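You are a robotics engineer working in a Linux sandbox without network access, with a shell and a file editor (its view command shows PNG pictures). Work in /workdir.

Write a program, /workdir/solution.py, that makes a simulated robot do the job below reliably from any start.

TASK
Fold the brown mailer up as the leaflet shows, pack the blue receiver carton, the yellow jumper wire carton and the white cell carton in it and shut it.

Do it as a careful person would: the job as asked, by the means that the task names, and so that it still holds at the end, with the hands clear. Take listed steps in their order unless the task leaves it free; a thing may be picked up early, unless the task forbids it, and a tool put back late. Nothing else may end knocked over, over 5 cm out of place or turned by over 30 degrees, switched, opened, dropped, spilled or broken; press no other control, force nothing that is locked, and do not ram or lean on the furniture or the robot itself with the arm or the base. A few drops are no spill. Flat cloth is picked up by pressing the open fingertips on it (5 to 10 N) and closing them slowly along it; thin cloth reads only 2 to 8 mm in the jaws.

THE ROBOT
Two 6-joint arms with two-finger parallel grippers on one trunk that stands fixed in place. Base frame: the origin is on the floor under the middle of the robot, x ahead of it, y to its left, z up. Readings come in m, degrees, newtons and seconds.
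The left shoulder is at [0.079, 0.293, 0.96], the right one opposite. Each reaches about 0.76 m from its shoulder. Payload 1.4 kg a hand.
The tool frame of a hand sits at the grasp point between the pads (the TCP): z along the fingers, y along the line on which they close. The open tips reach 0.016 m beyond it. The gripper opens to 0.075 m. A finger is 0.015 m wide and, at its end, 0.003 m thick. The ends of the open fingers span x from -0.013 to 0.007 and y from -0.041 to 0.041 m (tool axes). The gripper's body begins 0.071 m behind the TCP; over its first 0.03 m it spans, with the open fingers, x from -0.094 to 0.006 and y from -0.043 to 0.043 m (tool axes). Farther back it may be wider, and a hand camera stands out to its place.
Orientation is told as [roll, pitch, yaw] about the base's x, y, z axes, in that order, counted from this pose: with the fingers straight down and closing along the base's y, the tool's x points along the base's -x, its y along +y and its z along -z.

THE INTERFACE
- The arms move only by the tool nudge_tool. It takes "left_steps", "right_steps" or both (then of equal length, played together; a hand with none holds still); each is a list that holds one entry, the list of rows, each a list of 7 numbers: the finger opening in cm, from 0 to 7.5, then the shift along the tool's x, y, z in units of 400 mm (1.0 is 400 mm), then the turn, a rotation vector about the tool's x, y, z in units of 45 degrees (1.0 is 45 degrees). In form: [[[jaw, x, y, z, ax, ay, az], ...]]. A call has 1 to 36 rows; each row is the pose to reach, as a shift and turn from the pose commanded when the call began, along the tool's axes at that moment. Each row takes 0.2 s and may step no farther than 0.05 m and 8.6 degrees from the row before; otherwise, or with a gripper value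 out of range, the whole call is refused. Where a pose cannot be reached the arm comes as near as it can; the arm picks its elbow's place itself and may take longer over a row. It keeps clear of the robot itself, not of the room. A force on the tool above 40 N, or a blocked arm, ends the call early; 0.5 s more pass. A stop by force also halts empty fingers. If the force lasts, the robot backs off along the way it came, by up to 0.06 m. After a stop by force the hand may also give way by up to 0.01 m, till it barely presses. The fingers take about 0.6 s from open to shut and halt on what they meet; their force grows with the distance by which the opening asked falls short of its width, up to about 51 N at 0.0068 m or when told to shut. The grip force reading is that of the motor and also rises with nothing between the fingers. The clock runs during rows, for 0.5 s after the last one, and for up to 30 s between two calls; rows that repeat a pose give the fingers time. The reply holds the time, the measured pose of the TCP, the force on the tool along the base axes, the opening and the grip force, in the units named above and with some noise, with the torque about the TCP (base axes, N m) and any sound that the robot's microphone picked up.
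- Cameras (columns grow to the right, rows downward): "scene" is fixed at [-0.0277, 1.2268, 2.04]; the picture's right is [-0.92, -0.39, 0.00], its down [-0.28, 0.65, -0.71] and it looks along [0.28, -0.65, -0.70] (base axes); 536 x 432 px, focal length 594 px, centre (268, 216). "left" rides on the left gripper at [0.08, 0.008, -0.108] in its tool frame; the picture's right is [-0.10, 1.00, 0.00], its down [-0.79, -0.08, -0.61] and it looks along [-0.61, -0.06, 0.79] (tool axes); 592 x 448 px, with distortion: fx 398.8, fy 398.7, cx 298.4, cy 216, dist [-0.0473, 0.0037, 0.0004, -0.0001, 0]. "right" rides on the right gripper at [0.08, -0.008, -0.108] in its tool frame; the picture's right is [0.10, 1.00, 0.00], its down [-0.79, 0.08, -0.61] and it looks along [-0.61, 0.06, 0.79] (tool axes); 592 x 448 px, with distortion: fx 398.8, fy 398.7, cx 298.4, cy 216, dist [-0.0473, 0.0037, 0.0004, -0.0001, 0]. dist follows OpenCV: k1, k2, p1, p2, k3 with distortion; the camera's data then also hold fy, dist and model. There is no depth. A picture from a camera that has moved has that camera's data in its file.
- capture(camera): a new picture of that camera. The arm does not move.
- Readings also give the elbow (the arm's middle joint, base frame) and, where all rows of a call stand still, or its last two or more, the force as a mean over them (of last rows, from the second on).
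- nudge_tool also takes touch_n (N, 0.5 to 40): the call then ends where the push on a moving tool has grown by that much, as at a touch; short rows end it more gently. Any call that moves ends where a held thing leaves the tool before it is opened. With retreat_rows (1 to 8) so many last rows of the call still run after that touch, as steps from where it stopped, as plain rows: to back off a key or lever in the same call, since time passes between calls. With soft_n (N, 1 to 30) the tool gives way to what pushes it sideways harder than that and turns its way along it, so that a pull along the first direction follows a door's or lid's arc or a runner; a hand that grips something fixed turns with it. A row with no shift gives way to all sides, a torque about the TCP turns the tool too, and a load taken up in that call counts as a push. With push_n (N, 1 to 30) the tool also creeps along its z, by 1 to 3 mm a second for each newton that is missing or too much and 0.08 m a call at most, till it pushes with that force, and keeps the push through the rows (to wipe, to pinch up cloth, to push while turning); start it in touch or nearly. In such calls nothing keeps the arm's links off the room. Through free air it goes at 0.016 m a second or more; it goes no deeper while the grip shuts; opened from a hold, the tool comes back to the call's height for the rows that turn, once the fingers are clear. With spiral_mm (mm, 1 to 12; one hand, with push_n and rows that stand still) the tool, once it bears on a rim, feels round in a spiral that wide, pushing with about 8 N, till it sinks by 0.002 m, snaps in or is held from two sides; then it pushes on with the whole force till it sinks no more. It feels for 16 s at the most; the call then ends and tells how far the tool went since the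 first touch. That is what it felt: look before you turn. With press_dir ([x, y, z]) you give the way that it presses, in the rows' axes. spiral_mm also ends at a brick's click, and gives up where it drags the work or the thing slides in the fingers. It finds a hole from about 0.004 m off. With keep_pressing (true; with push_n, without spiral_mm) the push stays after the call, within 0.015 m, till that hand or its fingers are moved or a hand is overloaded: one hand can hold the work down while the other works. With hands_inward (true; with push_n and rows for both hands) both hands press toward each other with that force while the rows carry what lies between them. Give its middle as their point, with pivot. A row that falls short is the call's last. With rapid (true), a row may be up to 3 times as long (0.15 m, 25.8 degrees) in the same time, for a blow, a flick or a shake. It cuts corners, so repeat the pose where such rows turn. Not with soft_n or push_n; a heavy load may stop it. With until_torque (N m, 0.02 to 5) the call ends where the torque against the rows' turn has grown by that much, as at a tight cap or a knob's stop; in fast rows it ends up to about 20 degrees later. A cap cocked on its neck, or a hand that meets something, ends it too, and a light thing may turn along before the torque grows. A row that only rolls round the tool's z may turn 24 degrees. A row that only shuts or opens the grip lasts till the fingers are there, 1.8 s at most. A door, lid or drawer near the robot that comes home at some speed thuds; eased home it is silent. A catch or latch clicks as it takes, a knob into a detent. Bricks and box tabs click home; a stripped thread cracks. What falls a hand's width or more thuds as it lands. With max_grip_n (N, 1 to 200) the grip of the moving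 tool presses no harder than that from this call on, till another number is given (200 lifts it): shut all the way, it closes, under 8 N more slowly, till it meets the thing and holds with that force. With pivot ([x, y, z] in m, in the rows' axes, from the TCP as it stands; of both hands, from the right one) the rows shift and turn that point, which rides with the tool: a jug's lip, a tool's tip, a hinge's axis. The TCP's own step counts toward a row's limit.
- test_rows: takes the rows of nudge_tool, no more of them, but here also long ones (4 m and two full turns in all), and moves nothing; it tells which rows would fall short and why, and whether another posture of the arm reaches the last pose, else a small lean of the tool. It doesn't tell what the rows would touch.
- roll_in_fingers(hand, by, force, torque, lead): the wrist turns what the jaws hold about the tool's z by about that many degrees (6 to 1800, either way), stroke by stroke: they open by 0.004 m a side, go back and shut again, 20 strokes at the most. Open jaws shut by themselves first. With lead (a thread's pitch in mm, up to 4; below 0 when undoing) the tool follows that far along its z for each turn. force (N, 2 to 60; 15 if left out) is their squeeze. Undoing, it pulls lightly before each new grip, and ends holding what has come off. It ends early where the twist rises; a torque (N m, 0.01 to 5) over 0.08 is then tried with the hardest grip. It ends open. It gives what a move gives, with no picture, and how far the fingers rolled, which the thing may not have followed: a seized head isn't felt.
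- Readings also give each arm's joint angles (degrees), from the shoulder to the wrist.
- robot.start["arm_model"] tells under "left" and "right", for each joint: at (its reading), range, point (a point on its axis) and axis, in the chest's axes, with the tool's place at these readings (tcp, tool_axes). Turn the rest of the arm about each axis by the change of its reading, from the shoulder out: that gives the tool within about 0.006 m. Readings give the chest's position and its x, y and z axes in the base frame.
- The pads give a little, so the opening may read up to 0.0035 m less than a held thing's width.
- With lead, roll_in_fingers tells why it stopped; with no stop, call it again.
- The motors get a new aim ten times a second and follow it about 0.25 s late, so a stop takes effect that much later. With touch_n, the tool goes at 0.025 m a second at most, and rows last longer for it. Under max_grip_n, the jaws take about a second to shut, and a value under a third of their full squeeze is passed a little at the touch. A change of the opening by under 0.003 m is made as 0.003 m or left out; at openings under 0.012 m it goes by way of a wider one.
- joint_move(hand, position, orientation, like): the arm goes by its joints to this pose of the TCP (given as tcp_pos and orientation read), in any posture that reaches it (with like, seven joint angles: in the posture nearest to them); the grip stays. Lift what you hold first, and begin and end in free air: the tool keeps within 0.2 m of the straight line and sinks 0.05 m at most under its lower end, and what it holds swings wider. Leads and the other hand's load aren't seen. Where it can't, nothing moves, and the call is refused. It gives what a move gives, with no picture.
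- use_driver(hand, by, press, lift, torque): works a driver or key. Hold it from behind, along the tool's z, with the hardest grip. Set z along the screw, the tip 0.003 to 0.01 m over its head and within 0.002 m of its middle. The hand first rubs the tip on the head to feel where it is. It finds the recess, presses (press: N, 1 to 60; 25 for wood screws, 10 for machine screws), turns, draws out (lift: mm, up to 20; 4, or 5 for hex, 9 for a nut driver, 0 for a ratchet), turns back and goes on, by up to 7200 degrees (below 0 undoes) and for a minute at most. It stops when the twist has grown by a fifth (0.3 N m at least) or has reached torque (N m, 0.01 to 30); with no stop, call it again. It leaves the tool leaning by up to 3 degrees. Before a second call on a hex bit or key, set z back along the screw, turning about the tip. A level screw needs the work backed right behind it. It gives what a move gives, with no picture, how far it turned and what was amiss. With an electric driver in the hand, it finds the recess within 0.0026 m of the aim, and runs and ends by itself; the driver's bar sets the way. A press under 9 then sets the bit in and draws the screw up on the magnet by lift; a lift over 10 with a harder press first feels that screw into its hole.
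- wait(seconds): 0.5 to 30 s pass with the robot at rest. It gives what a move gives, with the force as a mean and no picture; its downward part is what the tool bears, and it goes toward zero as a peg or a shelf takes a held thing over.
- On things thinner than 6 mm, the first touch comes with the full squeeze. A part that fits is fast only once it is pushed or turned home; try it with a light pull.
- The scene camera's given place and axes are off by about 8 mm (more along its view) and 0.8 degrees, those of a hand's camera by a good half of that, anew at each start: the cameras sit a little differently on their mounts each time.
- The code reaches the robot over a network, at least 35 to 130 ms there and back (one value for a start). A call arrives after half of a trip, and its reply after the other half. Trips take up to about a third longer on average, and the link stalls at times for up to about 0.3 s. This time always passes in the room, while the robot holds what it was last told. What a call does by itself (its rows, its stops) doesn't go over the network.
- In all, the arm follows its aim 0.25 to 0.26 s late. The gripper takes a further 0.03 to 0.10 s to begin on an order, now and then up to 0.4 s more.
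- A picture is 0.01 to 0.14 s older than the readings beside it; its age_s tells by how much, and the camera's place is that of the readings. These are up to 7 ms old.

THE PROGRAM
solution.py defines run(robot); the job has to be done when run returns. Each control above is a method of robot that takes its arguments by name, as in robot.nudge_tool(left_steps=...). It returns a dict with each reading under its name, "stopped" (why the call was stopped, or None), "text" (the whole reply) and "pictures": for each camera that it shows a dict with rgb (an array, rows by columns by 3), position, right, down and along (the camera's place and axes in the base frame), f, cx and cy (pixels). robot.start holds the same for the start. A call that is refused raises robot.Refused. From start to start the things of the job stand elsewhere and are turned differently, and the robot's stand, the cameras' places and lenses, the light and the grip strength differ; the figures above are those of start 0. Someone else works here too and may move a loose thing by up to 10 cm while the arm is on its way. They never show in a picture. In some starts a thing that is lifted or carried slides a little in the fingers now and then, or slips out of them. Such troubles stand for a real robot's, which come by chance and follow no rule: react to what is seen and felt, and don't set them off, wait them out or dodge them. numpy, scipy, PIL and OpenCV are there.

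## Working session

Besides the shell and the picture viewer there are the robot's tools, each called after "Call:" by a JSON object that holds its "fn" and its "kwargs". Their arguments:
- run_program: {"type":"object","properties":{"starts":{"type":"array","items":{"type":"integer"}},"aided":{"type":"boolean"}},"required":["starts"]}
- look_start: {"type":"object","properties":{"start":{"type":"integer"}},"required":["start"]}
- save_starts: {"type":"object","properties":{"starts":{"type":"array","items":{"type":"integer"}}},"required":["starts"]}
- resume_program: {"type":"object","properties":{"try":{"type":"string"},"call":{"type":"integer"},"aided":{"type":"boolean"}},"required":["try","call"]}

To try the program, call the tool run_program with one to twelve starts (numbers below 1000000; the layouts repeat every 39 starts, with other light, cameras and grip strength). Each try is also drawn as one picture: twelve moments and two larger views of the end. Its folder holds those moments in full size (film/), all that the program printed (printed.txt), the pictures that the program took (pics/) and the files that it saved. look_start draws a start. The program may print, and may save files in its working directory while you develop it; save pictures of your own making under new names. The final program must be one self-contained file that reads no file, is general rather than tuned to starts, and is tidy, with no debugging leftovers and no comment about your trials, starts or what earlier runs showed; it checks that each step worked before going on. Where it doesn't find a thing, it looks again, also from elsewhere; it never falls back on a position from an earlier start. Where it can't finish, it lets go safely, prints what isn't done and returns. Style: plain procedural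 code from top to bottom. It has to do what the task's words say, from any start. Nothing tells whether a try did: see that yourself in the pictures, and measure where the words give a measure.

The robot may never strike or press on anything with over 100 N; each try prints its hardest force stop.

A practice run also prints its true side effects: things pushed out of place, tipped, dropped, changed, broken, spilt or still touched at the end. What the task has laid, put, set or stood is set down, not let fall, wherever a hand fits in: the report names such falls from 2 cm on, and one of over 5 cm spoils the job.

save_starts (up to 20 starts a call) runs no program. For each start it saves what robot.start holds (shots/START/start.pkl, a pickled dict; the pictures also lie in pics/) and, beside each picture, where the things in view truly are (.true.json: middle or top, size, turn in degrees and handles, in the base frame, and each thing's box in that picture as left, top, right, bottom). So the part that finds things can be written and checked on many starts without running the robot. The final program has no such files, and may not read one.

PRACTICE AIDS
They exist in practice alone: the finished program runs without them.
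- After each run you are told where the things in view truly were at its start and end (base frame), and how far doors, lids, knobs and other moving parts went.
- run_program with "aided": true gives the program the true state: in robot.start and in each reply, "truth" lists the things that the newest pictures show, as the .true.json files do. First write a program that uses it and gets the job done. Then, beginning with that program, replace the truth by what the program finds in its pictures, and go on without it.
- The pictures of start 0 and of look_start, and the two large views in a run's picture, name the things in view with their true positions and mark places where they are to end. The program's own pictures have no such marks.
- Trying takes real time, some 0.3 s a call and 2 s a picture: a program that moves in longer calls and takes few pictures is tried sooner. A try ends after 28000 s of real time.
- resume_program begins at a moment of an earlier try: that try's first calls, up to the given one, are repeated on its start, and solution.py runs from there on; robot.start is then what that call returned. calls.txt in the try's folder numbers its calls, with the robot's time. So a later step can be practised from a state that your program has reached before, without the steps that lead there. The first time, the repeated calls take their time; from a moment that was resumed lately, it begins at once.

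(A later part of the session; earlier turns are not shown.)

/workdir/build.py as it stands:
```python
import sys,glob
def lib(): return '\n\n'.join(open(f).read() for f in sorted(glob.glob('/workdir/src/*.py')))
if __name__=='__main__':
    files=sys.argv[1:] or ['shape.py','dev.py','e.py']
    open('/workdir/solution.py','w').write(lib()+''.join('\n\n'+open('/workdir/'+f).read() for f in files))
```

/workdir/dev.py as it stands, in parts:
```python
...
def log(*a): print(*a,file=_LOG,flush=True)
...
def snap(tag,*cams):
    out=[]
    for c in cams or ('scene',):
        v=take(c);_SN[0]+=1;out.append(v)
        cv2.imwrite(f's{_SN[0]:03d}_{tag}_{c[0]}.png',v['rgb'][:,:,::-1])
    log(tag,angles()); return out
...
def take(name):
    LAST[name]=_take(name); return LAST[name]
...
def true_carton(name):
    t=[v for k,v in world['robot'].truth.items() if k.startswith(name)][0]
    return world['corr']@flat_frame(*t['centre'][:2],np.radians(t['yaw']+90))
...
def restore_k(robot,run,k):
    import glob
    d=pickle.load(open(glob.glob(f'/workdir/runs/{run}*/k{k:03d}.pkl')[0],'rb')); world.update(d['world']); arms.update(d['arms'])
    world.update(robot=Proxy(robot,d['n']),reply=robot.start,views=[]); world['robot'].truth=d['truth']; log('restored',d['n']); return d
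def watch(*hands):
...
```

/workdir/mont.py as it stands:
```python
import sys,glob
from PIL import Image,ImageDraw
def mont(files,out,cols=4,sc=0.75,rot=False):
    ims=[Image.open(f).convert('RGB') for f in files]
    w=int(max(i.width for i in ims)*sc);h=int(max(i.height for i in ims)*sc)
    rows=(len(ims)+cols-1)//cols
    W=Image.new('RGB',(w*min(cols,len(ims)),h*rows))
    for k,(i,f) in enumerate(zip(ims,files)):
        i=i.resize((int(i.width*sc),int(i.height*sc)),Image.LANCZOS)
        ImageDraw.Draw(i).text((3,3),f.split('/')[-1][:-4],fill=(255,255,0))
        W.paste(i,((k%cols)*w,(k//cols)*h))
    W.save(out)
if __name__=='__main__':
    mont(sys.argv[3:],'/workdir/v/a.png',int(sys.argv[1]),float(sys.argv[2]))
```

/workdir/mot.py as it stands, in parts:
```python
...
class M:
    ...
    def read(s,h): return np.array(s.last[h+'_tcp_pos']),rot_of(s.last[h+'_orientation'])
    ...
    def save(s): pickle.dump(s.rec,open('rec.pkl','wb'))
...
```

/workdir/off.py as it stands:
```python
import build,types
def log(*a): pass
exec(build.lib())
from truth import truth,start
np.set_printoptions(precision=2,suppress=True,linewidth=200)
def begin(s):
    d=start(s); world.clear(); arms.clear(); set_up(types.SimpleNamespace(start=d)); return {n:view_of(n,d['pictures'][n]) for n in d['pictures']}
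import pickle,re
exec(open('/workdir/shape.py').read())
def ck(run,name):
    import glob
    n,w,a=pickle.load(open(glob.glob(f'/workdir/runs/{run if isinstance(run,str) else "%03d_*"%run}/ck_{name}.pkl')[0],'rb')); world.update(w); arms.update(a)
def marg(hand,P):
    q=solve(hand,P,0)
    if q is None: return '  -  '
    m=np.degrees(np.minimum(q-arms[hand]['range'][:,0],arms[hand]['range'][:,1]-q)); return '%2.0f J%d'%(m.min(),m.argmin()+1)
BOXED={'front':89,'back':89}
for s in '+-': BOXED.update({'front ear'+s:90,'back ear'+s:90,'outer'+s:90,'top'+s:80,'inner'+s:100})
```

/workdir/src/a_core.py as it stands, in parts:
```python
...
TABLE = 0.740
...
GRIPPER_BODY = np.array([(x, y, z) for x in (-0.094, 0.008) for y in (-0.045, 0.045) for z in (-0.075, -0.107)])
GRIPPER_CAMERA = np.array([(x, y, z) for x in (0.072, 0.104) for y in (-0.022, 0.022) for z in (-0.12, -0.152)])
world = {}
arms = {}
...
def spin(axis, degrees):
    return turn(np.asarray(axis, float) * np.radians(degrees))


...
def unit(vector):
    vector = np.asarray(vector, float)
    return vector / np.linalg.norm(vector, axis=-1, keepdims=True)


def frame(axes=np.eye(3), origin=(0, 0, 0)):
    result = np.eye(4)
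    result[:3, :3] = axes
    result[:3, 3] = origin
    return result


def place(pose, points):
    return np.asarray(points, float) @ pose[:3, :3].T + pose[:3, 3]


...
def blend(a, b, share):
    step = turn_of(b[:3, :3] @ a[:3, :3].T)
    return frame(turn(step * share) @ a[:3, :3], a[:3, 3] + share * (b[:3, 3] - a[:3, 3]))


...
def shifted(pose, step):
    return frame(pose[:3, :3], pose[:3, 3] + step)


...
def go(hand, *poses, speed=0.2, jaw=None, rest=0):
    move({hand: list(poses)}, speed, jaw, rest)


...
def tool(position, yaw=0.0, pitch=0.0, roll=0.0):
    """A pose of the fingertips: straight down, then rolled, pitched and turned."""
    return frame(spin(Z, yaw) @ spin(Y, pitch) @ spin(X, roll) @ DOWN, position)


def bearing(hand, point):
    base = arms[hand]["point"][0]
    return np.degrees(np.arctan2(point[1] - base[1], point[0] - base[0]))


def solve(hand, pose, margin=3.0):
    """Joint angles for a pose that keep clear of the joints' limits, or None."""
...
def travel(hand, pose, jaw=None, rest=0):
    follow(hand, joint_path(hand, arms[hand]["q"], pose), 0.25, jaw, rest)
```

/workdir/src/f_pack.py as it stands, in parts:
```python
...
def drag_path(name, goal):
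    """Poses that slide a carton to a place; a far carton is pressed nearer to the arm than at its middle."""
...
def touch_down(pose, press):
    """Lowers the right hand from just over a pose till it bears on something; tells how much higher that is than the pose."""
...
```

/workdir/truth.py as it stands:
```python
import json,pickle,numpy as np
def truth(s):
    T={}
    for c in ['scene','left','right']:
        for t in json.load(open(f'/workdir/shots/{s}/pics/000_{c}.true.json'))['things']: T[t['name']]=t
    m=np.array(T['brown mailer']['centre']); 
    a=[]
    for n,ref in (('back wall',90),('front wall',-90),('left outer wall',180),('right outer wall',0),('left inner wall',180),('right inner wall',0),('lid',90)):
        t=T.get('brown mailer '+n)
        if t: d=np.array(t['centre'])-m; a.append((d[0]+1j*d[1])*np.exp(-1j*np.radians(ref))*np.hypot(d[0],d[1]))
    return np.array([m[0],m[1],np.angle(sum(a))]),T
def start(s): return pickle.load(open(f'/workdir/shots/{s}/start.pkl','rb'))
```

View /workdir/v/a.png

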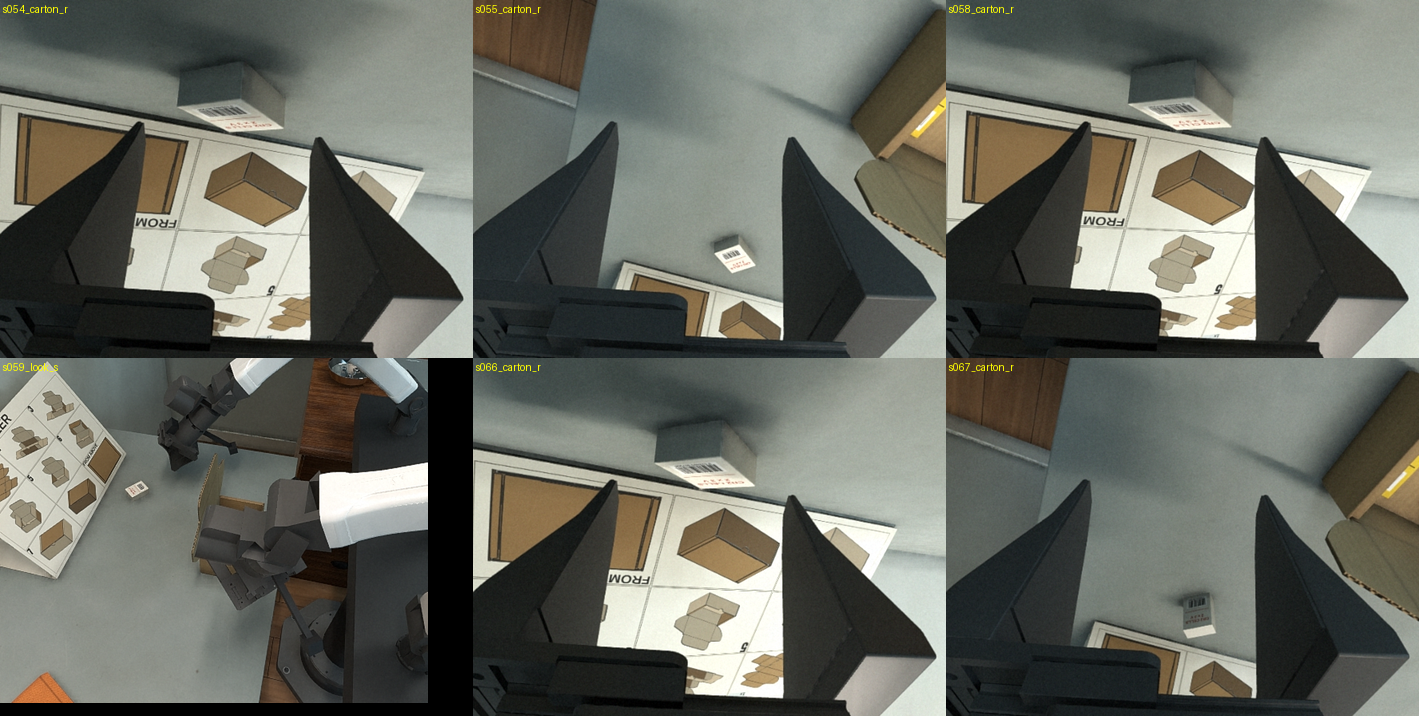

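```bash
cd /workdir; cat > e.py <<'E'
@guarded
def run(robot):
    restore_k(robot,'113_start216',54)
    name='white'; goal=np.array([0.515,-0.15])
    path = drag_path(name, goal)
    log([np.degrees(solve('right',p)).round() for p in path])
    step=(path[-1] - path[0])[:3, 3]
    watch('right')
    go("right", shifted(path[0], 0.03 * Z), jaw=0.0, rest=4)
    rise = touch_down(path[0], 4) * Z
    snap('t','right','scene')
    stops=[blend(path[0],path[1],s) for s in (0,0.25,0.5,0.75,1)]+path[2:]
    for pose in stops:
        go("right", (shifted(pose, rise), 2 * unit(step + 1e-9) - 4 * Z), speed=0.06, rest=1)
        snap('d','scene'); log(true_carton(name)[:3,3], world['reply']['right_joint angles'])
E
python3 build.py
```

```text
(no output)
```

Call:
{"fn": "resume_program", "kwargs": {"try": "113_start216", "call": 600, "aided": true}}

```text
start 216: the program ran to its end; ended at 1346 s after 26 calls; force stops 0; side effects: none; picture: runs/114_start216/film.png
truly, at the start (base frame, m): brown mailer middle [0.405, 0.147, 0.741], turned -102.0 degrees; blue receiver carton middle [0.476, -0.077, 0.748], turned -8.0 degrees; brown mailer inside top [0.409, 0.146, 0.743], turned -102.0 degrees; yellow jumper wire carton middle [0.603, -0.146, 0.748], turned -170.0 degrees; white cell carton middle [0.695, -0.034, 0.749], turned -34.0 degrees; brown mailer front wall middle [0.321, 0.165, 0.741], turned to -0.0 degrees (shut 90.0, open 0.0); brown mailer left front ear middle [0.345, 0.273, 0.741], turned to -0.0 degrees (shut 90.0, open 0.0); brown mailer right front ear middle [0.3, 0.056, 0.741], turned to -0.0 degrees (shut 90.0, open 0.0); brown mailer left outer wall middle [0.43, 0.267, 0.741], turned to -0.0 degrees (shut 90.0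, open 0.0); brown mailer back wall middle [0.489, 0.13, 0.741], turned to -0.0 degrees (shut 90.0, open 0.0); brown mailer right outer wall middle [0.38, 0.027, 0.741], turned to -0.0 degrees (shut 90.0, open 0.0); brown mailer left wall top middle [0.437, 0.301, 0.741], turned to 0.0 degrees (shut 90.0, open 0.0); brown mailer right wall top middle [0.373, -0.007, 0.741], turned to 0.0 degrees (shut 90.0, open 0.0); brown mailer left back ear middle [0.51, 0.239, 0.741], turned to 0.0 degrees (shut 90.0, open 0.0); brown mailer right back ear middle [0.464, 0.021, 0.741], turned to 0.0 degrees (shut 90.0, open 0.0); brown mailer left inner wall middle [0.444, 0.335, 0.741], turned to 0.0 degrees (shut 90.0, open 0.0)
truly, at the end (base frame, m): brown mailer middle [0.419, 0.074, 0.741], turned -90.0 degrees; blue receiver carton middle [0.422, 0.117, 0.751], turned -89.0 degrees; brown mailer inside top [0.423, 0.074, 0.743], turned -90.0 degrees; yellow jumper wire carton middle [0.422, 0.024, 0.751], turned 89.0 degrees; white cell carton middle [0.697, -0.031, 0.749], turned -36.0 degrees; brown mailer right back ear middle [0.449, -0.014, 0.772], turned to 89.5 degrees (shut 90.0, open 0.0); brown mailer right outer wall middle [0.419, -0.017, 0.773], turned to 89.6 degrees (shut 90.0, open 0.0); brown mailer right lid wing middle [0.474, -0.029, 0.857], turned to 0.0 degrees (shut 90.0, open 0.0); brown mailer right inner wall middle [0.419, -0.01, 0.775], turned to 98.9 degrees (shut 90.0, open 0.0); brown mailer right wall top middle [0.419, -0.014, 0.805], turned to 80.4 degrees (shut 90.0, open 0.0); brown mailer right front ear middle [0.388, -0.014, 0.772], turned to 89.5 degrees (shut 90.0, open 0.0); brown mailer back wall middle [0.474, 0.073, 0.773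], turned to 89.4 degrees (shut 90.0, open 0.0); brown mailer lid middle [0.475, 0.073, 0.857], turned to -0.4 degrees (shut 90.0, open 0.0); brown mailer front wall middle [0.365, 0.074, 0.773], turned to 89.4 degrees (shut 90.0, open 0.0); brown mailer tuck flap middle [0.476, 0.073, 0.937], turned to 0.3 degrees (shut 90.0, open 0.0); brown mailer left wall top middle [0.42, 0.162, 0.804], turned to 91.2 degrees (shut 90.0, open 0.0)
truly, parts that move: brown mailer front wall turns from 90 (shut) to 0 (open) degrees: -0 at the start, -0 to 137.6 on the way, 89.4 at the end; brown mailer left front ear turns from 90 (shut) to 0 (open) degrees: -0 at the start, -5.6 to 153.8 on the way, 89.5 at the end; brown mailer right front ear turns from 90 (shut) to 0 (open) degrees: -0 at the start, -5.6 to 151.1 on the way, 89.5 at the end; brown mailer left outer wall turns from 90 (shut) to 0 (open) degrees: -0 at the start, -0.1 to 90.4 on the way, 89.6 at the end; brown mailer back wall turns from 90 (shut) to 0 (open) degrees: -0 at the start, -0.1 to 147.9 on the way, 89.4 at the end; brown mailer right outer wall turns from 90 (shut) to 0 (open) degrees: -0 at the start, -0 to 90.4 on the way, 89.6 at the end; brown mailer left wall top turns from 90 (shut) to 0 (open) degrees: 0 at the start, -0.1 to 99.4 on the way, 91.2 at the end; brown mailer right wall top turns from 90 (shut) to 0 (open) degrees: 0 at the start, -0.1 to 98.6 on the way, 80.4 at the end
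```

```bash
cd /workdir; R=runs/114_start216; cut -c1-230 $R/log.txt | grep -v '^d '; python3 mont.py 3 0.9 $R/s001* $R/s002* $R/s004*; cat shape.py | head -40; python3 - <<'E'
exec(open('/workdir/off.py').read())
ck('113_start216','left')
print(np.degrees(arms['right']['range']), arms['right']['point'])
E
```

```text
restored 600
[array([24., 70., 52., 10., 91.,  1.]), array([23., 59., 71.,  6., 91.,  1.]), array([22., 54., 77., 14., 91.,  1.]), array([21., 50., 82., 22., 91.,  1.]), array([20., 46., 88., 28., 91.,  3.])]
601 r at [698.3 -33.9 795. ] goal [697.8 -34.9 792.4] dq [ 0.1  1.6 -1.4  1.5 -0.9 -0.6] F [-6.2, -2.2, 0.8] [ 0.  -0.3  0.2 -0.3 -0.2 -0.4] [0.0, -0.06, -0.09]
602 r at [696.  -34.6 774.8] goal [697.8 -34.9 774.4] dq [ 0.1  1.7  0.3 -1.2 -0.9 -0.6] F [3.2, 0.6, 2.5] [ 0.1 -0.4  0.6 -0.1 -0.1 -0.4] [-0.04, 0.14, -0.1]
603 r at [698.6 -34.7 775.3] goal [697.8 -34.9 774.4] dq [ 0.1  1.8 -1.4 -0.5  0.8  0.7] F [-13.7, -5.4, 1.9] [ 0.  -0.1  0.3 -0.5  0.2  0.1] [-0.02, -0.02, 0.09]
604 r at [699.8 -33.4 776.6] goal [697.8 -34.9 774.4] dq [ 0.1  1.7 -1.   1.4 -0.7 -0.8] F [-6.4, -2.6, 0.7] [-0.   0.1 -0.4 -0.3 -0.2 -0.1] [0.04, -0.07, -0.13]
605 r at [695.2 -36.1 769.6] goal [697.8 -34.9 774.4] dq [ 0.   1.1  0.8  0.8  0.8 -0.6] F [-3.5, -1.3, 1.3] [ 0.   0.3 -0.1  0.6  0.1 -0. ] [0.12, -0.06, 0.04]
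606 r at [693.1 -36.7 768.2] goal [697.8 -34.9 774.4] dq [ 0.1 -1.6  0.2 -1.8 -0.8 -0.5] F [3.2, 1.8, -1.7] [-0.   0.1  0.4  0.7 -0.1 -0.1] [-0.04, 0.08, -0.11]
607 r at [694.  -35.8 758.9] goal [697.8 -34.9 762.4] dq [ 0.1  3.3  1.5  2.  -0.7 -0.5] F [2.1, 1.5, 6.4] [ 0.  -0.1  0.5  0.4 -0.2 -0. ] [-0.06, 0.1, -0.12]
608 r at [695.1 -35.1 758.6] goal [697.8 -34.9 758.9] dq [ 0.   3.6  1.5  2.1 -0.7 -0.6] F [1.4, 0.8, 6.5] [ 0.  -0.4  0.6  0.3 -0.2  0. ] [0.0, 0.11, -0.07]
touch -3.8
t bw=89 lwt=91 rbe=90 rfe=90 riw=99 row=90 rwt=80 | [0.419, 0.074, 0.741] -90.0 t0
611 r at [695.6 -35.9 757.9] goal [697.8 -34.9 758.6] dq [-0.   3.7  2.2  4.2 -0.4 -0.7] F [3.1, 1.1, 7.7] [-0.1 -0.2  0.3  0.5 -0.2  0. ] [-0.03, 0.12, -0.03]
[ 0.6977 -0.0348  0.74  ] [23.2, 70.5, 0.0, 51.1, 5.7, 89.6, 0.2]
613 r at [685.9 -43.1 760.5] goal [687.  -41.8 758.5] dq [-0.5  0.8  2.4  4.  -0.4 -0.3] F [10.2, 5.7, 4.1] [-0.1 -0.4  0.1  0.7 -0.2 -0. ] [-0.04, 0.12, -0.07]
[ 0.6977 -0.0348  0.74  ] [22.9, 67.2, 0.0, 56.7, 4.1, 89.6, 0.2]
615 r at [674.  -53.4 758.4] goal [676.2 -48.7 758.5] dq [-0.2  0.9  2.   3.8 -0.4 -0.1] F [7.3, 3.6, 5.0] [-0.4 -0.5  0.4  0.8 -0.2 -0. ] [0.03, -0.02, -0.05]
[ 0.6917 -0.0438  0.74  ] [22.5, 64.3, 0.0, 62.0, 3.0, 89.5, 0.2]
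617 r at [657.8 -60.8 743.7] goal [665.4 -55.6 758.4] dq [-0.4 -0.4  1.5  4.3 -0.4  0.1] F [10.8, 4.3, -0.2] [-0.2  0.7  0.9  0.2 -0.2  0. ] [-0.14, 0.05, -0.06]
[ 0.6997 -0.0318  0.74  ] [22.5, 63.0, 0.0, 67.1, 1.4, 89.5, 0.2]
619 r at [649.5 -64.4 744.2] goal [654.6 -62.5 758.3] dq [-0.5 -1.   2.4  4.4 -0.5  0.3] F [10.1, 4.7, 0.0] [-0.   1.3  0.   0.1 -0.2 -0. ] [-0.06, -0.05, -0.01]
[ 0.6997 -0.0318  0.74  ] [22.4, 61.1, 0.0, 70.7, 0.2, 89.6, 0.2]
621 r at [600.2 -92.  742.8] goal [611.6 -89.9 757.6] dq [-0.6 -0.7  1.5  5.9 -0.2  0.5] F [7.1, 3.1, -1.4] [ 0.   0.9  0.9  0.6 -0.5  0.4] [-0.06, -0.19, 0.0]
[ 0.6997 -0.0318  0.74  ] [21.6, 55.2, 0.0, 77.5, 9.2, 89.1, 0.8]
623 r at [ 555.  -119.8  741.7] goal [ 568.6 -117.4  756.8] dq [-0.7 -1.   1.3  5.  -0.1  0.6] F [9.0, 4.5, -0.7] [ 0.1  1.1  1.   0.7 -0.6  0.3] [0.02, -0.12, 0.05]
[ 0.6997 -0.0318  0.74  ] [20.6, 51.2, 0.0, 82.2, 17.6, 88.8, 0.8]
625 r at [ 506.9 -153.7  741.2] goal [ 525.5 -145.1  756.1] dq [-0.6 -1.3  1.   3.2  1.   0.8] F [9.1, 3.9, -1.7] [-0.   1.2  1.2  1.8  0.5  0.1] [0.1, -0.13, 0.13]
[ 0.6997 -0.0318  0.74  ] [19.2, 47.3, 0.0, 88.2, 24.6, 90.3, 2.1]
# offline shape model of the arms (needs the library's names)
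from scipy.spatial import cKDTree
PROF=np.array([(0,-5,2),(13,-16,4),(25,-27,6),(35,-36,9.5),(50,-50,16),(60,-63,21),(66,-78,24),(71,-94,26),(88,-94,26)])/1000
def boxpts(lo,hi,s=0.008):
    g=[np.linspace(a,b,max(2,int(np.ceil((b-a)/s))+1)) for a,b in zip(lo,hi)]
    P=np.stack(np.meshgrid(*g,indexing='ij'),-1).reshape(-1,3)
    return P[((P==lo)|(P==hi)).any(1)]
def cylpts(c,axis,r,a,b,s=0.01):
    axis=unit(axis);u=unit(np.cross(axis,X if abs(axis[0])<0.9 else Y));v=np.cross(axis,u);out=[]
    for t in np.linspace(a,b,max(2,int(abs(b-a)/s)+1)):
        for rr in ([r] if a<t<b else np.linspace(r,0.003,3)):
            w=np.linspace(0,2*np.pi,max(4,int(2*np.pi*rr/s)),endpoint=False); out.append(c+t*axis+rr*(np.outer(np.cos(w),u)+np.outer(np.sin(w),v)))
    return np.vstack(out)
def fingerpts(s=0.004):
    out=[]
    for h in np.arange(0,0.0881,s):
        xb=np.interp(h,PROF[:,0],PROF[:,1]);t=np.interp(h,PROF[:,0],PROF[:,2])
        for x in np.linspace(xb,0.0065,int((0.0065-xb)/(s*1.5))+2):
            for y in (np.linspace(0,t,int(t/s)+2) if x in(xb,0.0065) else (0,t)): out.append((x,y,-h))
    return np.array(out)
FP=fingerpts()
BODY=np.vstack([boxpts((-0.094,-0.043,-0.107),(0.008,0.043,-0.083)),cylpts(np.array([-0.044,0,0]),Z,0.029,-0.205,-0.107),boxpts((-0.092,-0.015,-0.13),(-0.072,0.015,-0.107))])
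def campts(hand): 
    y=-0.008*SIDE[hand]; return np.vstack([boxpts((-0.016,y-0.004,-0.143),(0.08,y+0.004,-0.135)),boxpts((0.072,y-0.014,-0.152),(0.104,y+0.014,-0.12))])
def grippts(hand,jaw,parts=False):
    d={'f-':(FP+(0,jaw/2,0))*(1,-1,1),'f+':FP+(0,jaw/2,0),'body':BODY,'cam':campts(hand)}
    return d if parts else np.vstack(list(d.values()))
def armpts(hand,q,jaw):
    P,L,T=chain(hand,q); d={k:place(T,v) for k,v in grippts(hand,jaw,True).items()}
    w5=place(T,(-0.044,0,-0.185))
    d['m5']=cylpts(w5,P[4]-w5,0.033,0.03,0.10); d['m4']=cylpts(P[3],L[3],0.032,-0.036,0.036)
    up=np.cross(L[2],unit(P[3]-P[2]))
    d['fore']=cylpts(P[3],P[2]-P[3],0.034,0.0,np.linalg.norm(P[3]-P[2]),0.015)
    d['upper']=cylpts(P[1],P[2]-P[1],0.036,0.0,np.linalg.norm(P[2]-P[1])+0.03,0.02)
    return d
def clearance(ql,jl,qr,jr):
    A=armpts('left',ql,jl);Bq=armpts('right',qr,jr)
    la=np.concatenate([[k]*len(v) for k,v in A.items()]);lb=np.concatenate([[k]*len(v) for k,v in Bq.items()])
    d,i=cKDTree(np.vstack(list(Bq.values()))).query(np.vstack(list(A.values())),distance_upper_bound=0.12);k=d.argmin()
    return (d[k],la[k],lb[i[k]]) if d[k]<1 else (0.12,'','')
[[-148.  173.]
 [ -88.  118.]
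 [   2.  175.]
 [ -88.   88.]
 [   2.  178.]
 [-118.  118.]] [[ 0.06 -0.3   0.92]
 [ 0.08 -0.31  0.96]
 [ 0.1  -0.32  1.22]
 [ 0.32 -0.45  1.23]
 [ 0.35 -0.47  1.15]
 [ 0.32 -0.45  1.12]]
```

View /workdir/v/a.png

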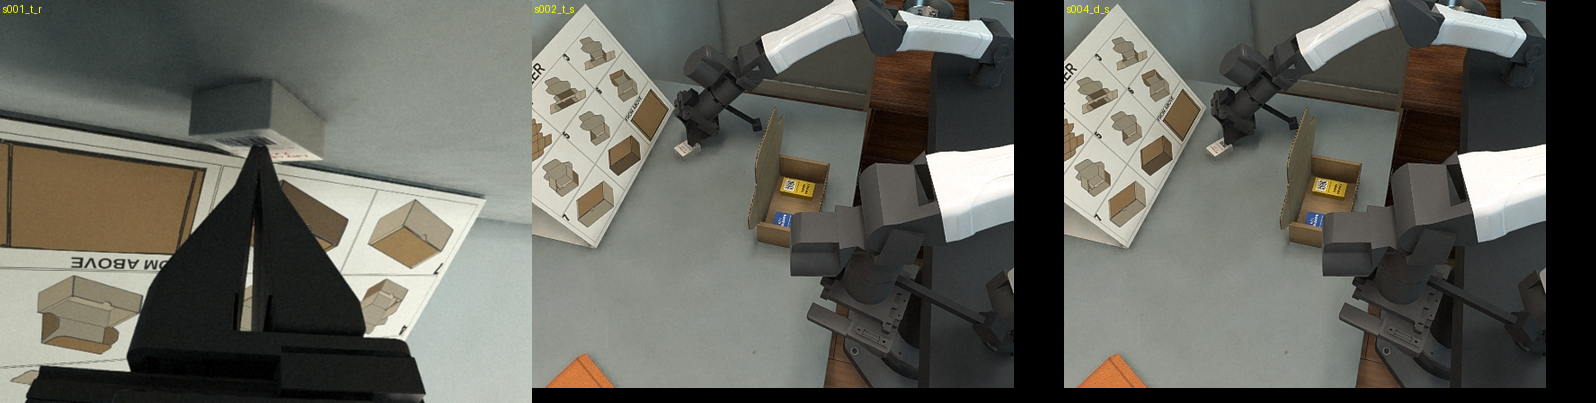

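```bash
cd /workdir; cat > e.py <<'E'
@guarded
def run(robot):
    restore_k(robot,'113_start216',54)
    name='white'; goal=np.array([0.515,-0.15])
    path = drag_path(name, goal)
    step=(path[-1] - path[0])[:3, 3]
    watch('right')
    go("right", shifted(path[0], 0.03 * Z), jaw=0.0, rest=4)
    rise = touch_down(path[0], 4) * Z
    stops=[blend(path[0],path[1],s) for s in np.linspace(0,0.8,9)]
    for pose in stops:
        go("right", (shifted(pose, rise), 2 * unit(step + 1e-9) - 4 * Z), speed=0.06, rest=1)
        snap('d','right'); t=[v for k,v in world['robot'].truth.items() if k.startswith(name)][0]; log('   ',t['centre'],t['yaw'],t['tilt'],world['robot'].n-t['n'], world['reply']['right_joint angles'])
E
python3 build.py
```

```text
(no output)
```

Call:
{"fn": "resume_program", "kwargs": {"try": "113_start216", "call": 600, "aided": true}}

```text
start 216: the program ran to its end; ended at 1344 s after 26 calls; force stops 0; side effects: none; picture: runs/115_start216/film.png
truly, at the start (base frame, m): brown mailer middle [0.405, 0.147, 0.741], turned -102.0 degrees; blue receiver carton middle [0.476, -0.077, 0.748], turned -8.0 degrees; brown mailer inside top [0.409, 0.146, 0.743], turned -102.0 degrees; yellow jumper wire carton middle [0.603, -0.146, 0.748], turned -170.0 degrees; white cell carton middle [0.695, -0.034, 0.749], turned -34.0 degrees; brown mailer front wall middle [0.321, 0.165, 0.741], turned to -0.0 degrees (shut 90.0, open 0.0); brown mailer left front ear middle [0.345, 0.273, 0.741], turned to -0.0 degrees (shut 90.0, open 0.0); brown mailer right front ear middle [0.3, 0.056, 0.741], turned to -0.0 degrees (shut 90.0, open 0.0); brown mailer left outer wall middle [0.43, 0.267, 0.741], turned to -0.0 degrees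 (shut 90.0, open 0.0); brown mailer back wall middle [0.489, 0.13, 0.741], turned to -0.0 degrees (shut 90.0, open 0.0); brown mailer right outer wall middle [0.38, 0.027, 0.741], turned to -0.0 degrees (shut 90.0, open 0.0); brown mailer left wall top middle [0.437, 0.301, 0.741], turned to 0.0 degrees (shut 90.0, open 0.0); brown mailer right wall top middle [0.373, -0.007, 0.741], turned to 0.0 degrees (shut 90.0, open 0.0); brown mailer left back ear middle [0.51, 0.239, 0.741], turned to 0.0 degrees (shut 90.0, open 0.0); brown mailer right back ear middle [0.464, 0.021, 0.741], turned to 0.0 degrees (shut 90.0, open 0.0); brown mailer left inner wall middle [0.444, 0.335, 0.741], turned to 0.0 degrees (shut 90.0, open 0.0)
truly, at the end (base frame, m): brown mailer middle [0.419, 0.074, 0.741], turned -90.0 degrees; blue receiver carton middle [0.422, 0.117, 0.751], turned -89.0 degrees; brown mailer inside top [0.423, 0.074, 0.743], turned -90.0 degrees; yellow jumper wire carton middle [0.422, 0.024, 0.751], turned 89.0 degrees; white cell carton middle [0.695, -0.034, 0.749], turned -35.0 degrees; brown mailer right lid wing middle [0.474, -0.029, 0.857], turned to 0.0 degrees (shut 90.0, open 0.0); brown mailer back wall middle [0.474, 0.073, 0.773], turned to 89.4 degrees (shut 90.0, open 0.0); brown mailer right outer wall middle [0.419, -0.017, 0.773], turned to 89.6 degrees (shut 90.0, open 0.0); brown mailer right inner wall middle [0.419, -0.01, 0.775], turned to 98.9 degrees (shut 90.0, open 0.0); brown mailer right wall top middle [0.419, -0.014, 0.805], turned to 80.4 degrees (shut 90.0, open 0.0); brown mailer lid middle [0.475, 0.073, 0.857], turned to -0.4 degrees (shut 90.0, open 0.0); mailer leaflet middle [0.878, 0.045, 0.873], turned -91.0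 degrees; brown mailer tuck flap middle [0.476, 0.073, 0.937], turned to 0.3 degrees (shut 90.0, open 0.0); brown mailer left wall top middle [0.42, 0.162, 0.804], turned to 91.2 degrees (shut 90.0, open 0.0); brown mailer left lid wing middle [0.476, 0.176, 0.857], turned to 0.0 degrees (shut 90.0, open 0.0); brown mailer front wall middle [0.365, 0.074, 0.773], turned to 89.4 degrees (shut 90.0, open 0.0)
truly, parts that move: brown mailer front wall turns from 90 (shut) to 0 (open) degrees: -0 at the start, -0 to 89.4 on the way, 89.4 at the end; brown mailer left front ear turns from 90 (shut) to 0 (open) degrees: -0 at the start, -0 to -0 on the way, -0 at the end; brown mailer right front ear turns from 90 (shut) to 0 (open) degrees: -0 at the start, -0 to -0 on the way, -0 at the end; brown mailer left outer wall turns from 90 (shut) to 0 (open) degrees: -0 at the start, -0 to 89.6 on the way, 89.6 at the end; brown mailer back wall turns from 90 (shut) to 0 (open) degrees: -0 at the start, -0 to 89.4 on the way, 89.4 at the end; brown mailer right outer wall turns from 90 (shut) to 0 (open) degrees: -0 at the start, -0 to 89.6 on the way, 89.6 at the end; brown mailer left wall top turns from 90 (shut) to 0 (open) degrees: 0 at the start, 0 to 91.2 on the way, 91.2 at the end; brown mailer right wall top turns from 90 (shut) to 0 (open) degrees: 0 at the start, 0 to 80.4 on the way, 80.4 at the end
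```

```bash
cd /workdir; R=runs/115_start216; cut -c1-200 $R/log.txt | grep -v '^d ' | tail -19; python3 - <<'E'
import glob
from PIL import Image
fs=sorted(glob.glob('/workdir/runs/115_start216/s0*'))
W=Image.new('RGB',(3*480,3*320))
for k,f in enumerate(fs): W.paste(Image.open(f).crop((170,60,410,220)).resize((480,320),Image.LANCZOS),((k%3)*480,(k//3)*320))
W.save('/workdir/v/a.png')
E
```

```text
touch -3.5
609 r at [700.5 -35.9 758.2] goal [697.8 -34.9 759. ] dq [0.  3.2 2.3 5.8 0.9 0.6] F [4.2, 1.6, 7.3] [-0.1  0.2  0.1 -1.   0.3  0.2] [-0.03, 0.1, 0.1]
    [0.695, -0.034, 0.749] -34.0 0 0 [23.1, 71.0, 0.0, 50.8, 4.3, 90.2, 0.3]
611 r at [693.8 -40.8 760.6] goal [693.4 -37.7 758.9] dq [-0.4  1.   1.8  4.9  0.9  0.8] F [9.8, 4.8, 3.7] [-0.2 -0.5  0.7 -0.2  0.3  0.1] [-0.07, 0.05, 0.07]
    [0.695, -0.034, 0.749] -34.0 0 0 [23.0, 68.9, 0.0, 53.7, 4.4, 90.2, 0.3]
613 r at [689.5 -44.2 760.6] goal [689.1 -40.4 758.9] dq [-0.4  0.8  2.4  4.2  0.9  0.8] F [9.9, 4.3, 4.3] [-0.2 -0.3  0.1  0.5  0.4  0.1] [-0.09, 0.12, 0.06]
    [0.695, -0.034, 0.749] -34.0 0 0 [22.9, 67.8, 0.0, 55.5, 4.3, 90.2, 0.3]
615 r at [684.  -46.9 760.3] goal [684.8 -43.2 758.9] dq [-0.4  1.1  1.6  4.7  0.9  0.9] F [10.5, 4.4, 3.3] [-0.2 -0.7  0.9 -0.   0.3  0.1] [-0.08, 0.08, 0.07]
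    [0.695, -0.034, 0.749] -34.0 0 0 [22.8, 66.3, 0.0, 58.3, 3.4, 90.2, 0.3]
617 r at [680.2 -49.  760.2] goal [680.5 -45.9 758.9] dq [-0.5  0.8  2.1  4.4  0.8  0.8] F [9.3, 4.6, 4.4] [-0.1 -0.4  0.4  0.2  0.4  0.1] [-0.05, 0.11, 0.08]
    [0.695, -0.034, 0.749] -34.0 0 0 [22.8, 65.5, 0.0, 59.9, 3.1, 90.2, 0.3]
619 r at [665.2 -57.6 745.4] goal [676.2 -48.7 758.8] dq [-0.4  0.4  1.2  3.   0.7  0.8] F [5.0, 1.8, -0.1] [-0.2  0.1  1.3  1.7  0.5  0.2] [0.09, -0.16, 0.07]
    [0.695, -0.034, 0.749] -35.0 0 0 [22.7, 64.9, 0.0, 62.8, 3.9, 90.3, 0.4]
621 r at [663.2 -58.3 743.6] goal [671.8 -51.4 758.8] dq [-0.5 -0.5  2.3  2.8  0.7  0.7] F [10.9, 5.4, 0.9] [-0.1  0.9  0.1  1.8  0.5  0.2] [-0.11, 0.08, 0.05]
    [0.695, -0.034, 0.749] -35.0 0 0 [22.7, 64.6, 0.0, 63.5, 3.7, 90.3, 0.5]
623 r at [661.3 -59.5 744. ] goal [667.5 -54.2 758.8] dq [-0.5 -0.6  1.9  4.3  0.7  0.7] F [11.0, 5.1, 0.0] [-0.1  1.   0.6  0.3  0.4  0.2] [-0.04, 0.06, 0.03]
    [0.695, -0.034, 0.749] -35.0 0 0 [22.6, 63.7, 0.0, 65.8, 1.8, 90.3, 0.5]
625 r at [658.7 -60.6 744. ] goal [663.2 -57.  758.7] dq [-0.6 -1.   2.5  4.3  0.6  0.6] F [11.7, 5.4, -0.1] [-0.   1.4 -0.   0.2  0.5  0.3] [-0.02, -0.03, 0.07]
    [0.695, -0.034, 0.749] -35.0 0 0 [22.6, 63.0, 0.0, 67.1, 1.1, 90.3, 0.6]
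```

View /workdir/v/a.png

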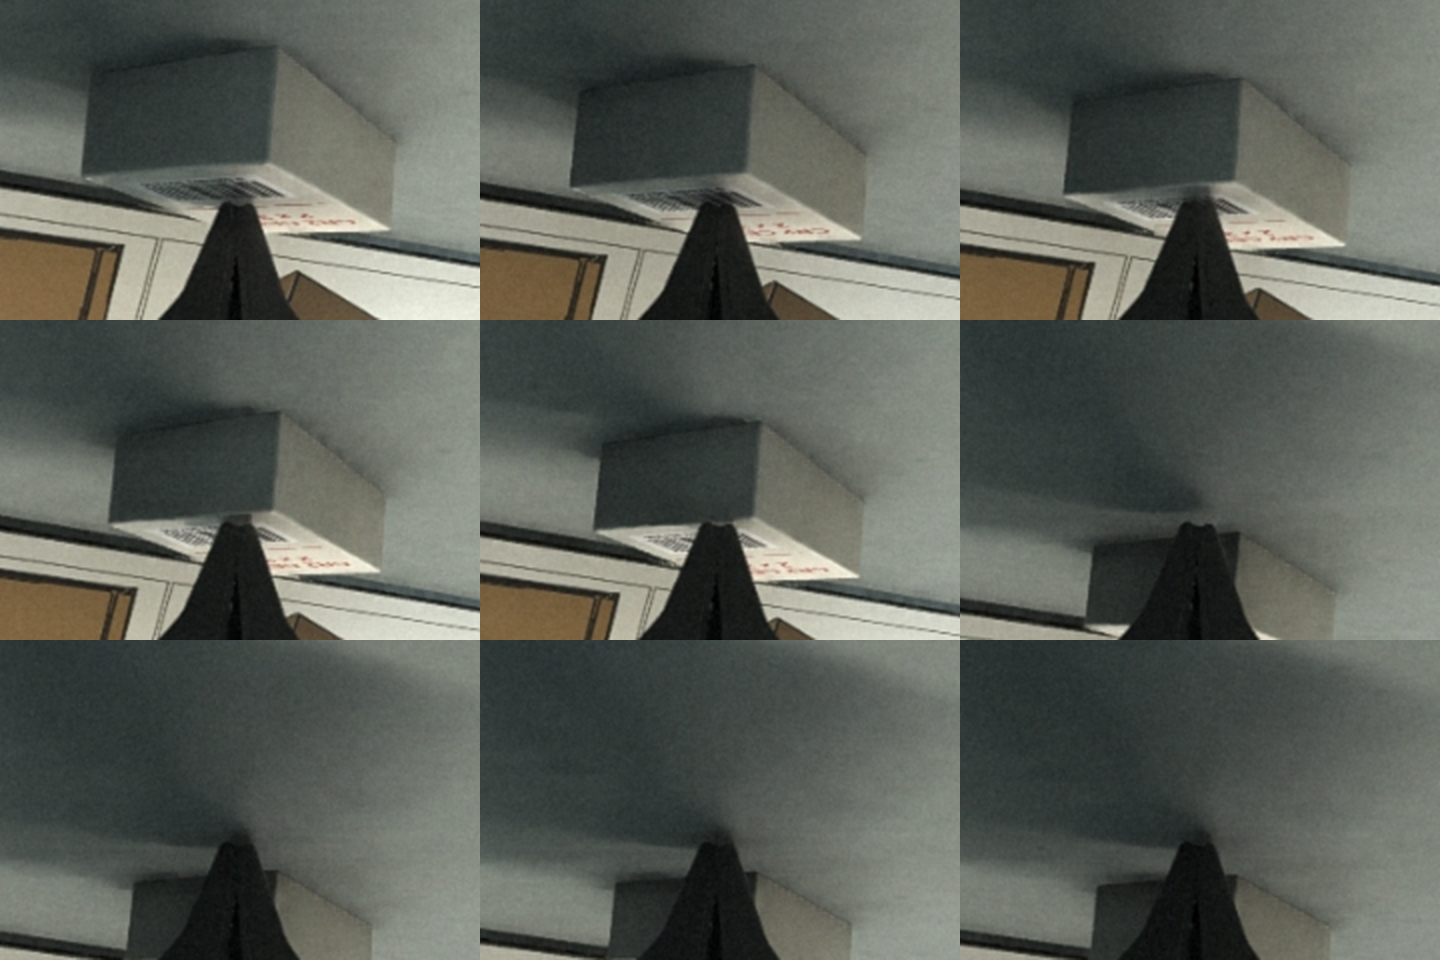

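```bash
cd /workdir; cat > o40.py <<'E'
import glob,re,numpy as np
rows=[]
for f in sorted(glob.glob('runs/*/log.txt')):
    run=f.split('/')[1]
    if int(run[:3])<85: continue
    L=open(f).read().split('\n')
    for i,l in enumerate(L):
        m=re.match(r'drag (\w+) \[(.*?)\] \[(.*?)\]',l)
        if not m: continue
        a,b=np.array(m[2].split(),float),np.array(m[3].split(),float)
        touch=None
        for l2 in L[i+1:i+14]:
            if l2.startswith('touch'): touch=l2
            m2=re.match(r'carton %s \[(.*?)\]'%m[1],l2)
            if m2 and touch:
                c=np.array(m2[1].split(),float)
                s=(b-a)[:2]; u=s/np.linalg.norm(s)
                rows.append((np.hypot(a[0]-0.06,a[1]+0.3),run,m[1],a.round(3),round(np.linalg.norm(s)*1000),round(np.degrees(np.arctan2(u[1],u[0]))),round((c-b)[:2]@u*1000),touch)); break
seen=set()
for r in sorted(rows,key=lambda r:r[0]):
    k=(r[1][4:],r[2],r[4]//10,r[6]//4)
    if k in seen: continue
    seen.add(k); print('%.2f'%r[0],*r[1:])
E
python3 o40.py
```

```text
0.25 109_start0 yellow [ 0.246 -0.129  0.757] 115 2 13 touch -1.8
0.25 111_start0 yellow [ 0.246 -0.129  0.757] 115 2 10 touch -1.5
0.25 112_start0 yellow [ 0.246 -0.129  0.757] 115 2 0 touch -1.9
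0.26 109_start13 blue [ 0.31  -0.247  0.757] 66 0 9 touch -1.5
0.26 102_start0 yellow [ 0.251 -0.126  0.757] 88 1 -10 touch -1.7
0.27 099_start5 blue [ 0.322 -0.236  0.757] 19 -4 16 touch -0.4
0.27 099_start9 blue [ 0.275 -0.133  0.757] 78 -1 1 touch -1.2
0.27 102_start9 blue [ 0.276 -0.132  0.757] 84 2 -3 touch -1.0
0.28 113_start211 white [ 0.299 -0.146  0.758] 25 -7 15 touch -1.5
0.29 113_start221 yellow [ 0.3   -0.147  0.756] 69 -2 14 touch -1.2
0.29 098_start29 blue [ 0.32  -0.18   0.757] 19 0 7 touch -0.5
0.29 099_start0 yellow [ 0.257 -0.09   0.757] 25 -89 8 touch -0.8
0.29 109_start0 yellow [ 0.257 -0.09   0.757] 31 -89 9 touch -1.3
0.29 102_start0 yellow [ 0.257 -0.089  0.757] 31 -89 6 touch -1.6
0.29 096_start29 blue [ 0.326 -0.18   0.757] 18 0 1 touch -0.7
0.30 109_start31 blue [ 0.312 -0.146  0.757] 69 -3 9 touch -2.4
0.30 113_start219 blue [ 0.339 -0.184  0.757] 27 0 12 touch -1.0
0.31 113_start212 blue [ 0.306 -0.107  0.757] 37 -91 5 touch -1.6
0.34 113_start211 white [ 0.303 -0.058  0.758] 87 -86 3 touch -0.6
0.35 109_start10 blue [ 0.351 -0.113  0.757] 34 -66 1 touch -0.7
0.35 109_start13 yellow [ 0.397 -0.197  0.756] 36 48 16 touch -2.7
0.36 102_start9 white [ 0.386 -0.145  0.759] 58 15 13 touch -2.4
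0.37 113_start221 white [ 0.39  -0.124  0.759] 60 -4 13 touch -1.9
0.37 102_start31 blue [ 0.319 -0.029  0.758] 115 -88 -1 touch -1.5
0.37 109_start31 blue [ 0.319 -0.029  0.758] 115 -89 2 touch -1.3
0.38 109_start0 white [ 0.411 -0.166  0.759] 31 1 22 touch -4.5
0.38 102_start0 white [ 0.411 -0.165  0.759] 11 1 17 touch -4.7
0.38 109_start10 yellow [ 0.397 -0.125  0.757] 23 -172 9 touch -2.4
0.38 102_start31 yellow [ 0.395 -0.121  0.757] 37 -41 11 touch -3.2
0.38 113_start221 yellow [ 0.334 -0.035  0.757] 111 -102 4 touch -1.1
0.38 102_start14 blue [ 0.367 -0.07   0.758] 256 -19 10 touch -2.0
0.39 099_start7 blue [ 0.381 -0.074  0.758] 70 -96 20 touch -17.3
0.40 099_start9 white [ 0.361 -0.038  0.759] 109 -74 2 touch -0.9
0.40 109_start31 yellow [ 0.432 -0.148  0.757] 50 0 13 touch -3.3
0.41 099_start19 white [ 0.422 -0.11   0.759] 4 175 8 touch -3.5
0.41 099_start19 white [ 0.427 -0.111  0.759] 9 176 7 touch -3.5
0.42 113_start211 blue [ 0.435 -0.107  0.758] 36 -89 2 touch -2.2
0.42 102_start19 blue [ 0.403 -0.051  0.758] 98 -88 4 touch -2.4
0.42 099_start19 blue [ 0.404 -0.051  0.758] 84 -94 5 touch -2.7
0.43 109_start20 blue [ 0.462 -0.146  0.758] 46 -177 10 touch -3.3
0.44 102_start9 white [ 0.464 -0.122  0.759] 32 -169 6 touch -3.0
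0.45 099_start7 yellow [ 0.471 -0.121  0.758] 23 -73 3 touch -2.0
0.45 099_start7 yellow [ 0.483 -0.15   0.758] 11 103 6 touch -3.1
0.45 113_start221 white [ 0.472 -0.119  0.76 ] 27 -117 5 touch -2.2
0.45 109_start20 blue [ 0.443 -0.062  0.758] 81 -86 5 touch -2.7
0.46 113_start219 yellow [ 0.494 -0.157  0.758] 16 -16 15 touch -1.1
0.46 102_start9 yellow [ 0.49  -0.144  0.758] 31 -6 12 touch -3.2
0.46 102_start31 white [ 0.484 -0.119  0.76 ] 63 -25 10 touch -3.6
0.46 109_start31 white [ 0.485 -0.118  0.76 ] 46 -35 10 touch -3.4
0.46 102_start9 yellow [ 0.461 -0.065  0.758] 82 -73 5 touch -1.9
0.47 099_start9 yellow [ 0.462 -0.065  0.758] 78 -86 4 touch -2.5
0.47 102_start14 white [ 0.507 -0.153  0.76 ] 170 19 13 touch -3.7
0.47 109_start10 white [ 0.504 -0.14   0.76 ] 109 -175 7 touch -2.5
0.48 113_start216 blue [ 0.477 -0.071  0.759] 71 -87 28 touch -20.1
0.49 113_start212 white [ 0.525 -0.144  0.76 ] 88 -177 6 touch -2.9
0.50 109_start31 white [ 0.533 -0.15   0.76 ] 35 32 13 touch -4.0
0.50 113_start212 white [ 0.513 -0.094  0.76 ] 48 -92 4 touch -1.3
0.50 096_start29 white [ 0.536 -0.148  0.758] 42 -177 -17 touch 1.7
0.50 096_start29 white [ 0.537 -0.149  0.758] 43 -178 -41 touch 1.4
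0.50 113_start217 white [ 0.518 -0.09   0.76 ] 54 -92 -1 touch -1.7
0.51 102_start9 yellow [ 0.544 -0.147  0.758] 31 -178 8 touch -3.5
0.51 098_start29 white [ 0.549 -0.147  0.76 ] 43 -178 0 touch -0.5
0.51 109_start10 yellow [ 0.504 -0.042  0.758] 139 -143 8 touch -1.9
0.52 099_start0 blue [ 0.53  -0.085  0.759] 59 -83 2 touch -4.3
0.52 109_start0 blue [ 0.531 -0.085  0.759] 54 -93 -2 touch -4.3
0.52 113_start211 yellow [ 0.56  -0.148  0.758] 38 180 -3 touch -2.9
0.53 099_start19 white [ 0.559 -0.126  0.76 ] 142 173 3 touch -3.7
0.55 109_start20 yellow [ 0.582 -0.142  0.759] 88 171 7 touch -3.8
0.55 109_start20 yellow [ 0.576 -0.12   0.759] 23 -104 0 touch -4.0
0.55 113_start216 white [0.408 0.128 0.761] 251 -91 137 touch -19.8
0.57 113_start219 white [ 0.599 -0.128  0.761] 95 -147 3 touch -2.3
0.58 113_start217 blue [ 0.586 -0.062  0.76 ] 69 -67 8 touch -2.3
0.58 113_start216 yellow [ 0.618 -0.149  0.759] 92 180 4 touch -4.9
0.59 102_start14 blue [ 0.629 -0.157  0.76 ] 148 180 4 touch -4.6
0.59 099_start7 white [ 0.626 -0.126  0.761] 127 -170 5 touch -3.7
0.61 109_start10 yellow [ 0.643 -0.12   0.76 ] 166 155 -1 touch -2.6
0.61 113_start212 yellow [ 0.638 -0.095  0.76 ] 125 -165 3 touch -1.8
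0.66 102_start14 white [ 0.691 -0.091  0.762] 220 -163 8 touch -3.9
0.69 113_start216 white [ 0.698 -0.035  0.762] 205 -147 -195 touch -3.6
0.69 113_start216 white [ 0.699 -0.036  0.762] 205 -148 -38 touch -3.5
0.70 109_start20 white [ 0.711 -0.031  0.758] 233 -150 3 touch 0.1
0.74 109_start12 white [ 0.747 -0.038  0.758] 261 -151 4 touch 1.1
```

```bash
cd /workdir; cat > e.py <<'E'
def dpose(point,twist,pitch):
    yaw = bearing("right", point) - twist / 6
    pose = tool(point, yaw, pitch) @ frame(spin(Z, twist))
    return pose @ frame(origin=(np.clip(0.06 * pose[2, 0], -0.006, 0.005), 0, 0))
def trial(twist,pitch,dist,press=4):
    take('scene'); a=true_carton('white')[:3,3]+0.018*Z
    u=unit((arms["right"]["point"][0] - a) * (1, 1, 0))*np.sign(dist)
    path=[dpose(a-0.006*u+s*abs(dist)*u,twist,pitch) for s in np.linspace(0,1,4)]
    lowest=place(path[0], np.vstack([GRIPPER_BODY, GRIPPER_CAMERA]))[:, 2].min()-TABLE
    if lowest<0.01 or any(solve('right',p) is None for p in path): return log('skip',twist,pitch,lowest)
    travel('right',shifted(path[0],0.05*Z),0.0)
    rise = touch_down(path[0], press) * Z
    go("right", *[(shifted(pose, rise), press/2 * u - press * Z) for pose in path], speed=0.06, rest=2)
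    go("right", (shifted(path[-1], rise), -Z), shifted(path[-1], 0.025 * Z), speed=0.06)
    go("right", shifted(path[-1], 0.05 * Z)); take('right'); take('scene')
    b=true_carton('white')[:3,3]
    log('TRIAL',twist,pitch,dist,press,'from',a[:2].round(3),'moved',round((b-a)@u*1000),'elbow',np.degrees(solve('right',path[0])[2]).round())
@guarded
def run(robot):
    restore_k(robot,'113_start216',54)
    go("right", shifted(arms['right']['goal'], 0.03 * Z), jaw=0.0, rest=4)
    trial(-90,-55,0.02); trial(-90,-65,0.02); trial(-90,-50,0.02)
    for pitch in (-54,-50,-46,-42):
        trial(0,pitch,0.02); trial(0,pitch,-0.015)
    for pitch in (-70,-60,-45,-35):
        trial(-90,pitch,0.02); trial(-90,pitch,-0.015)
E
python3 build.py
```

```text
(no output)
```

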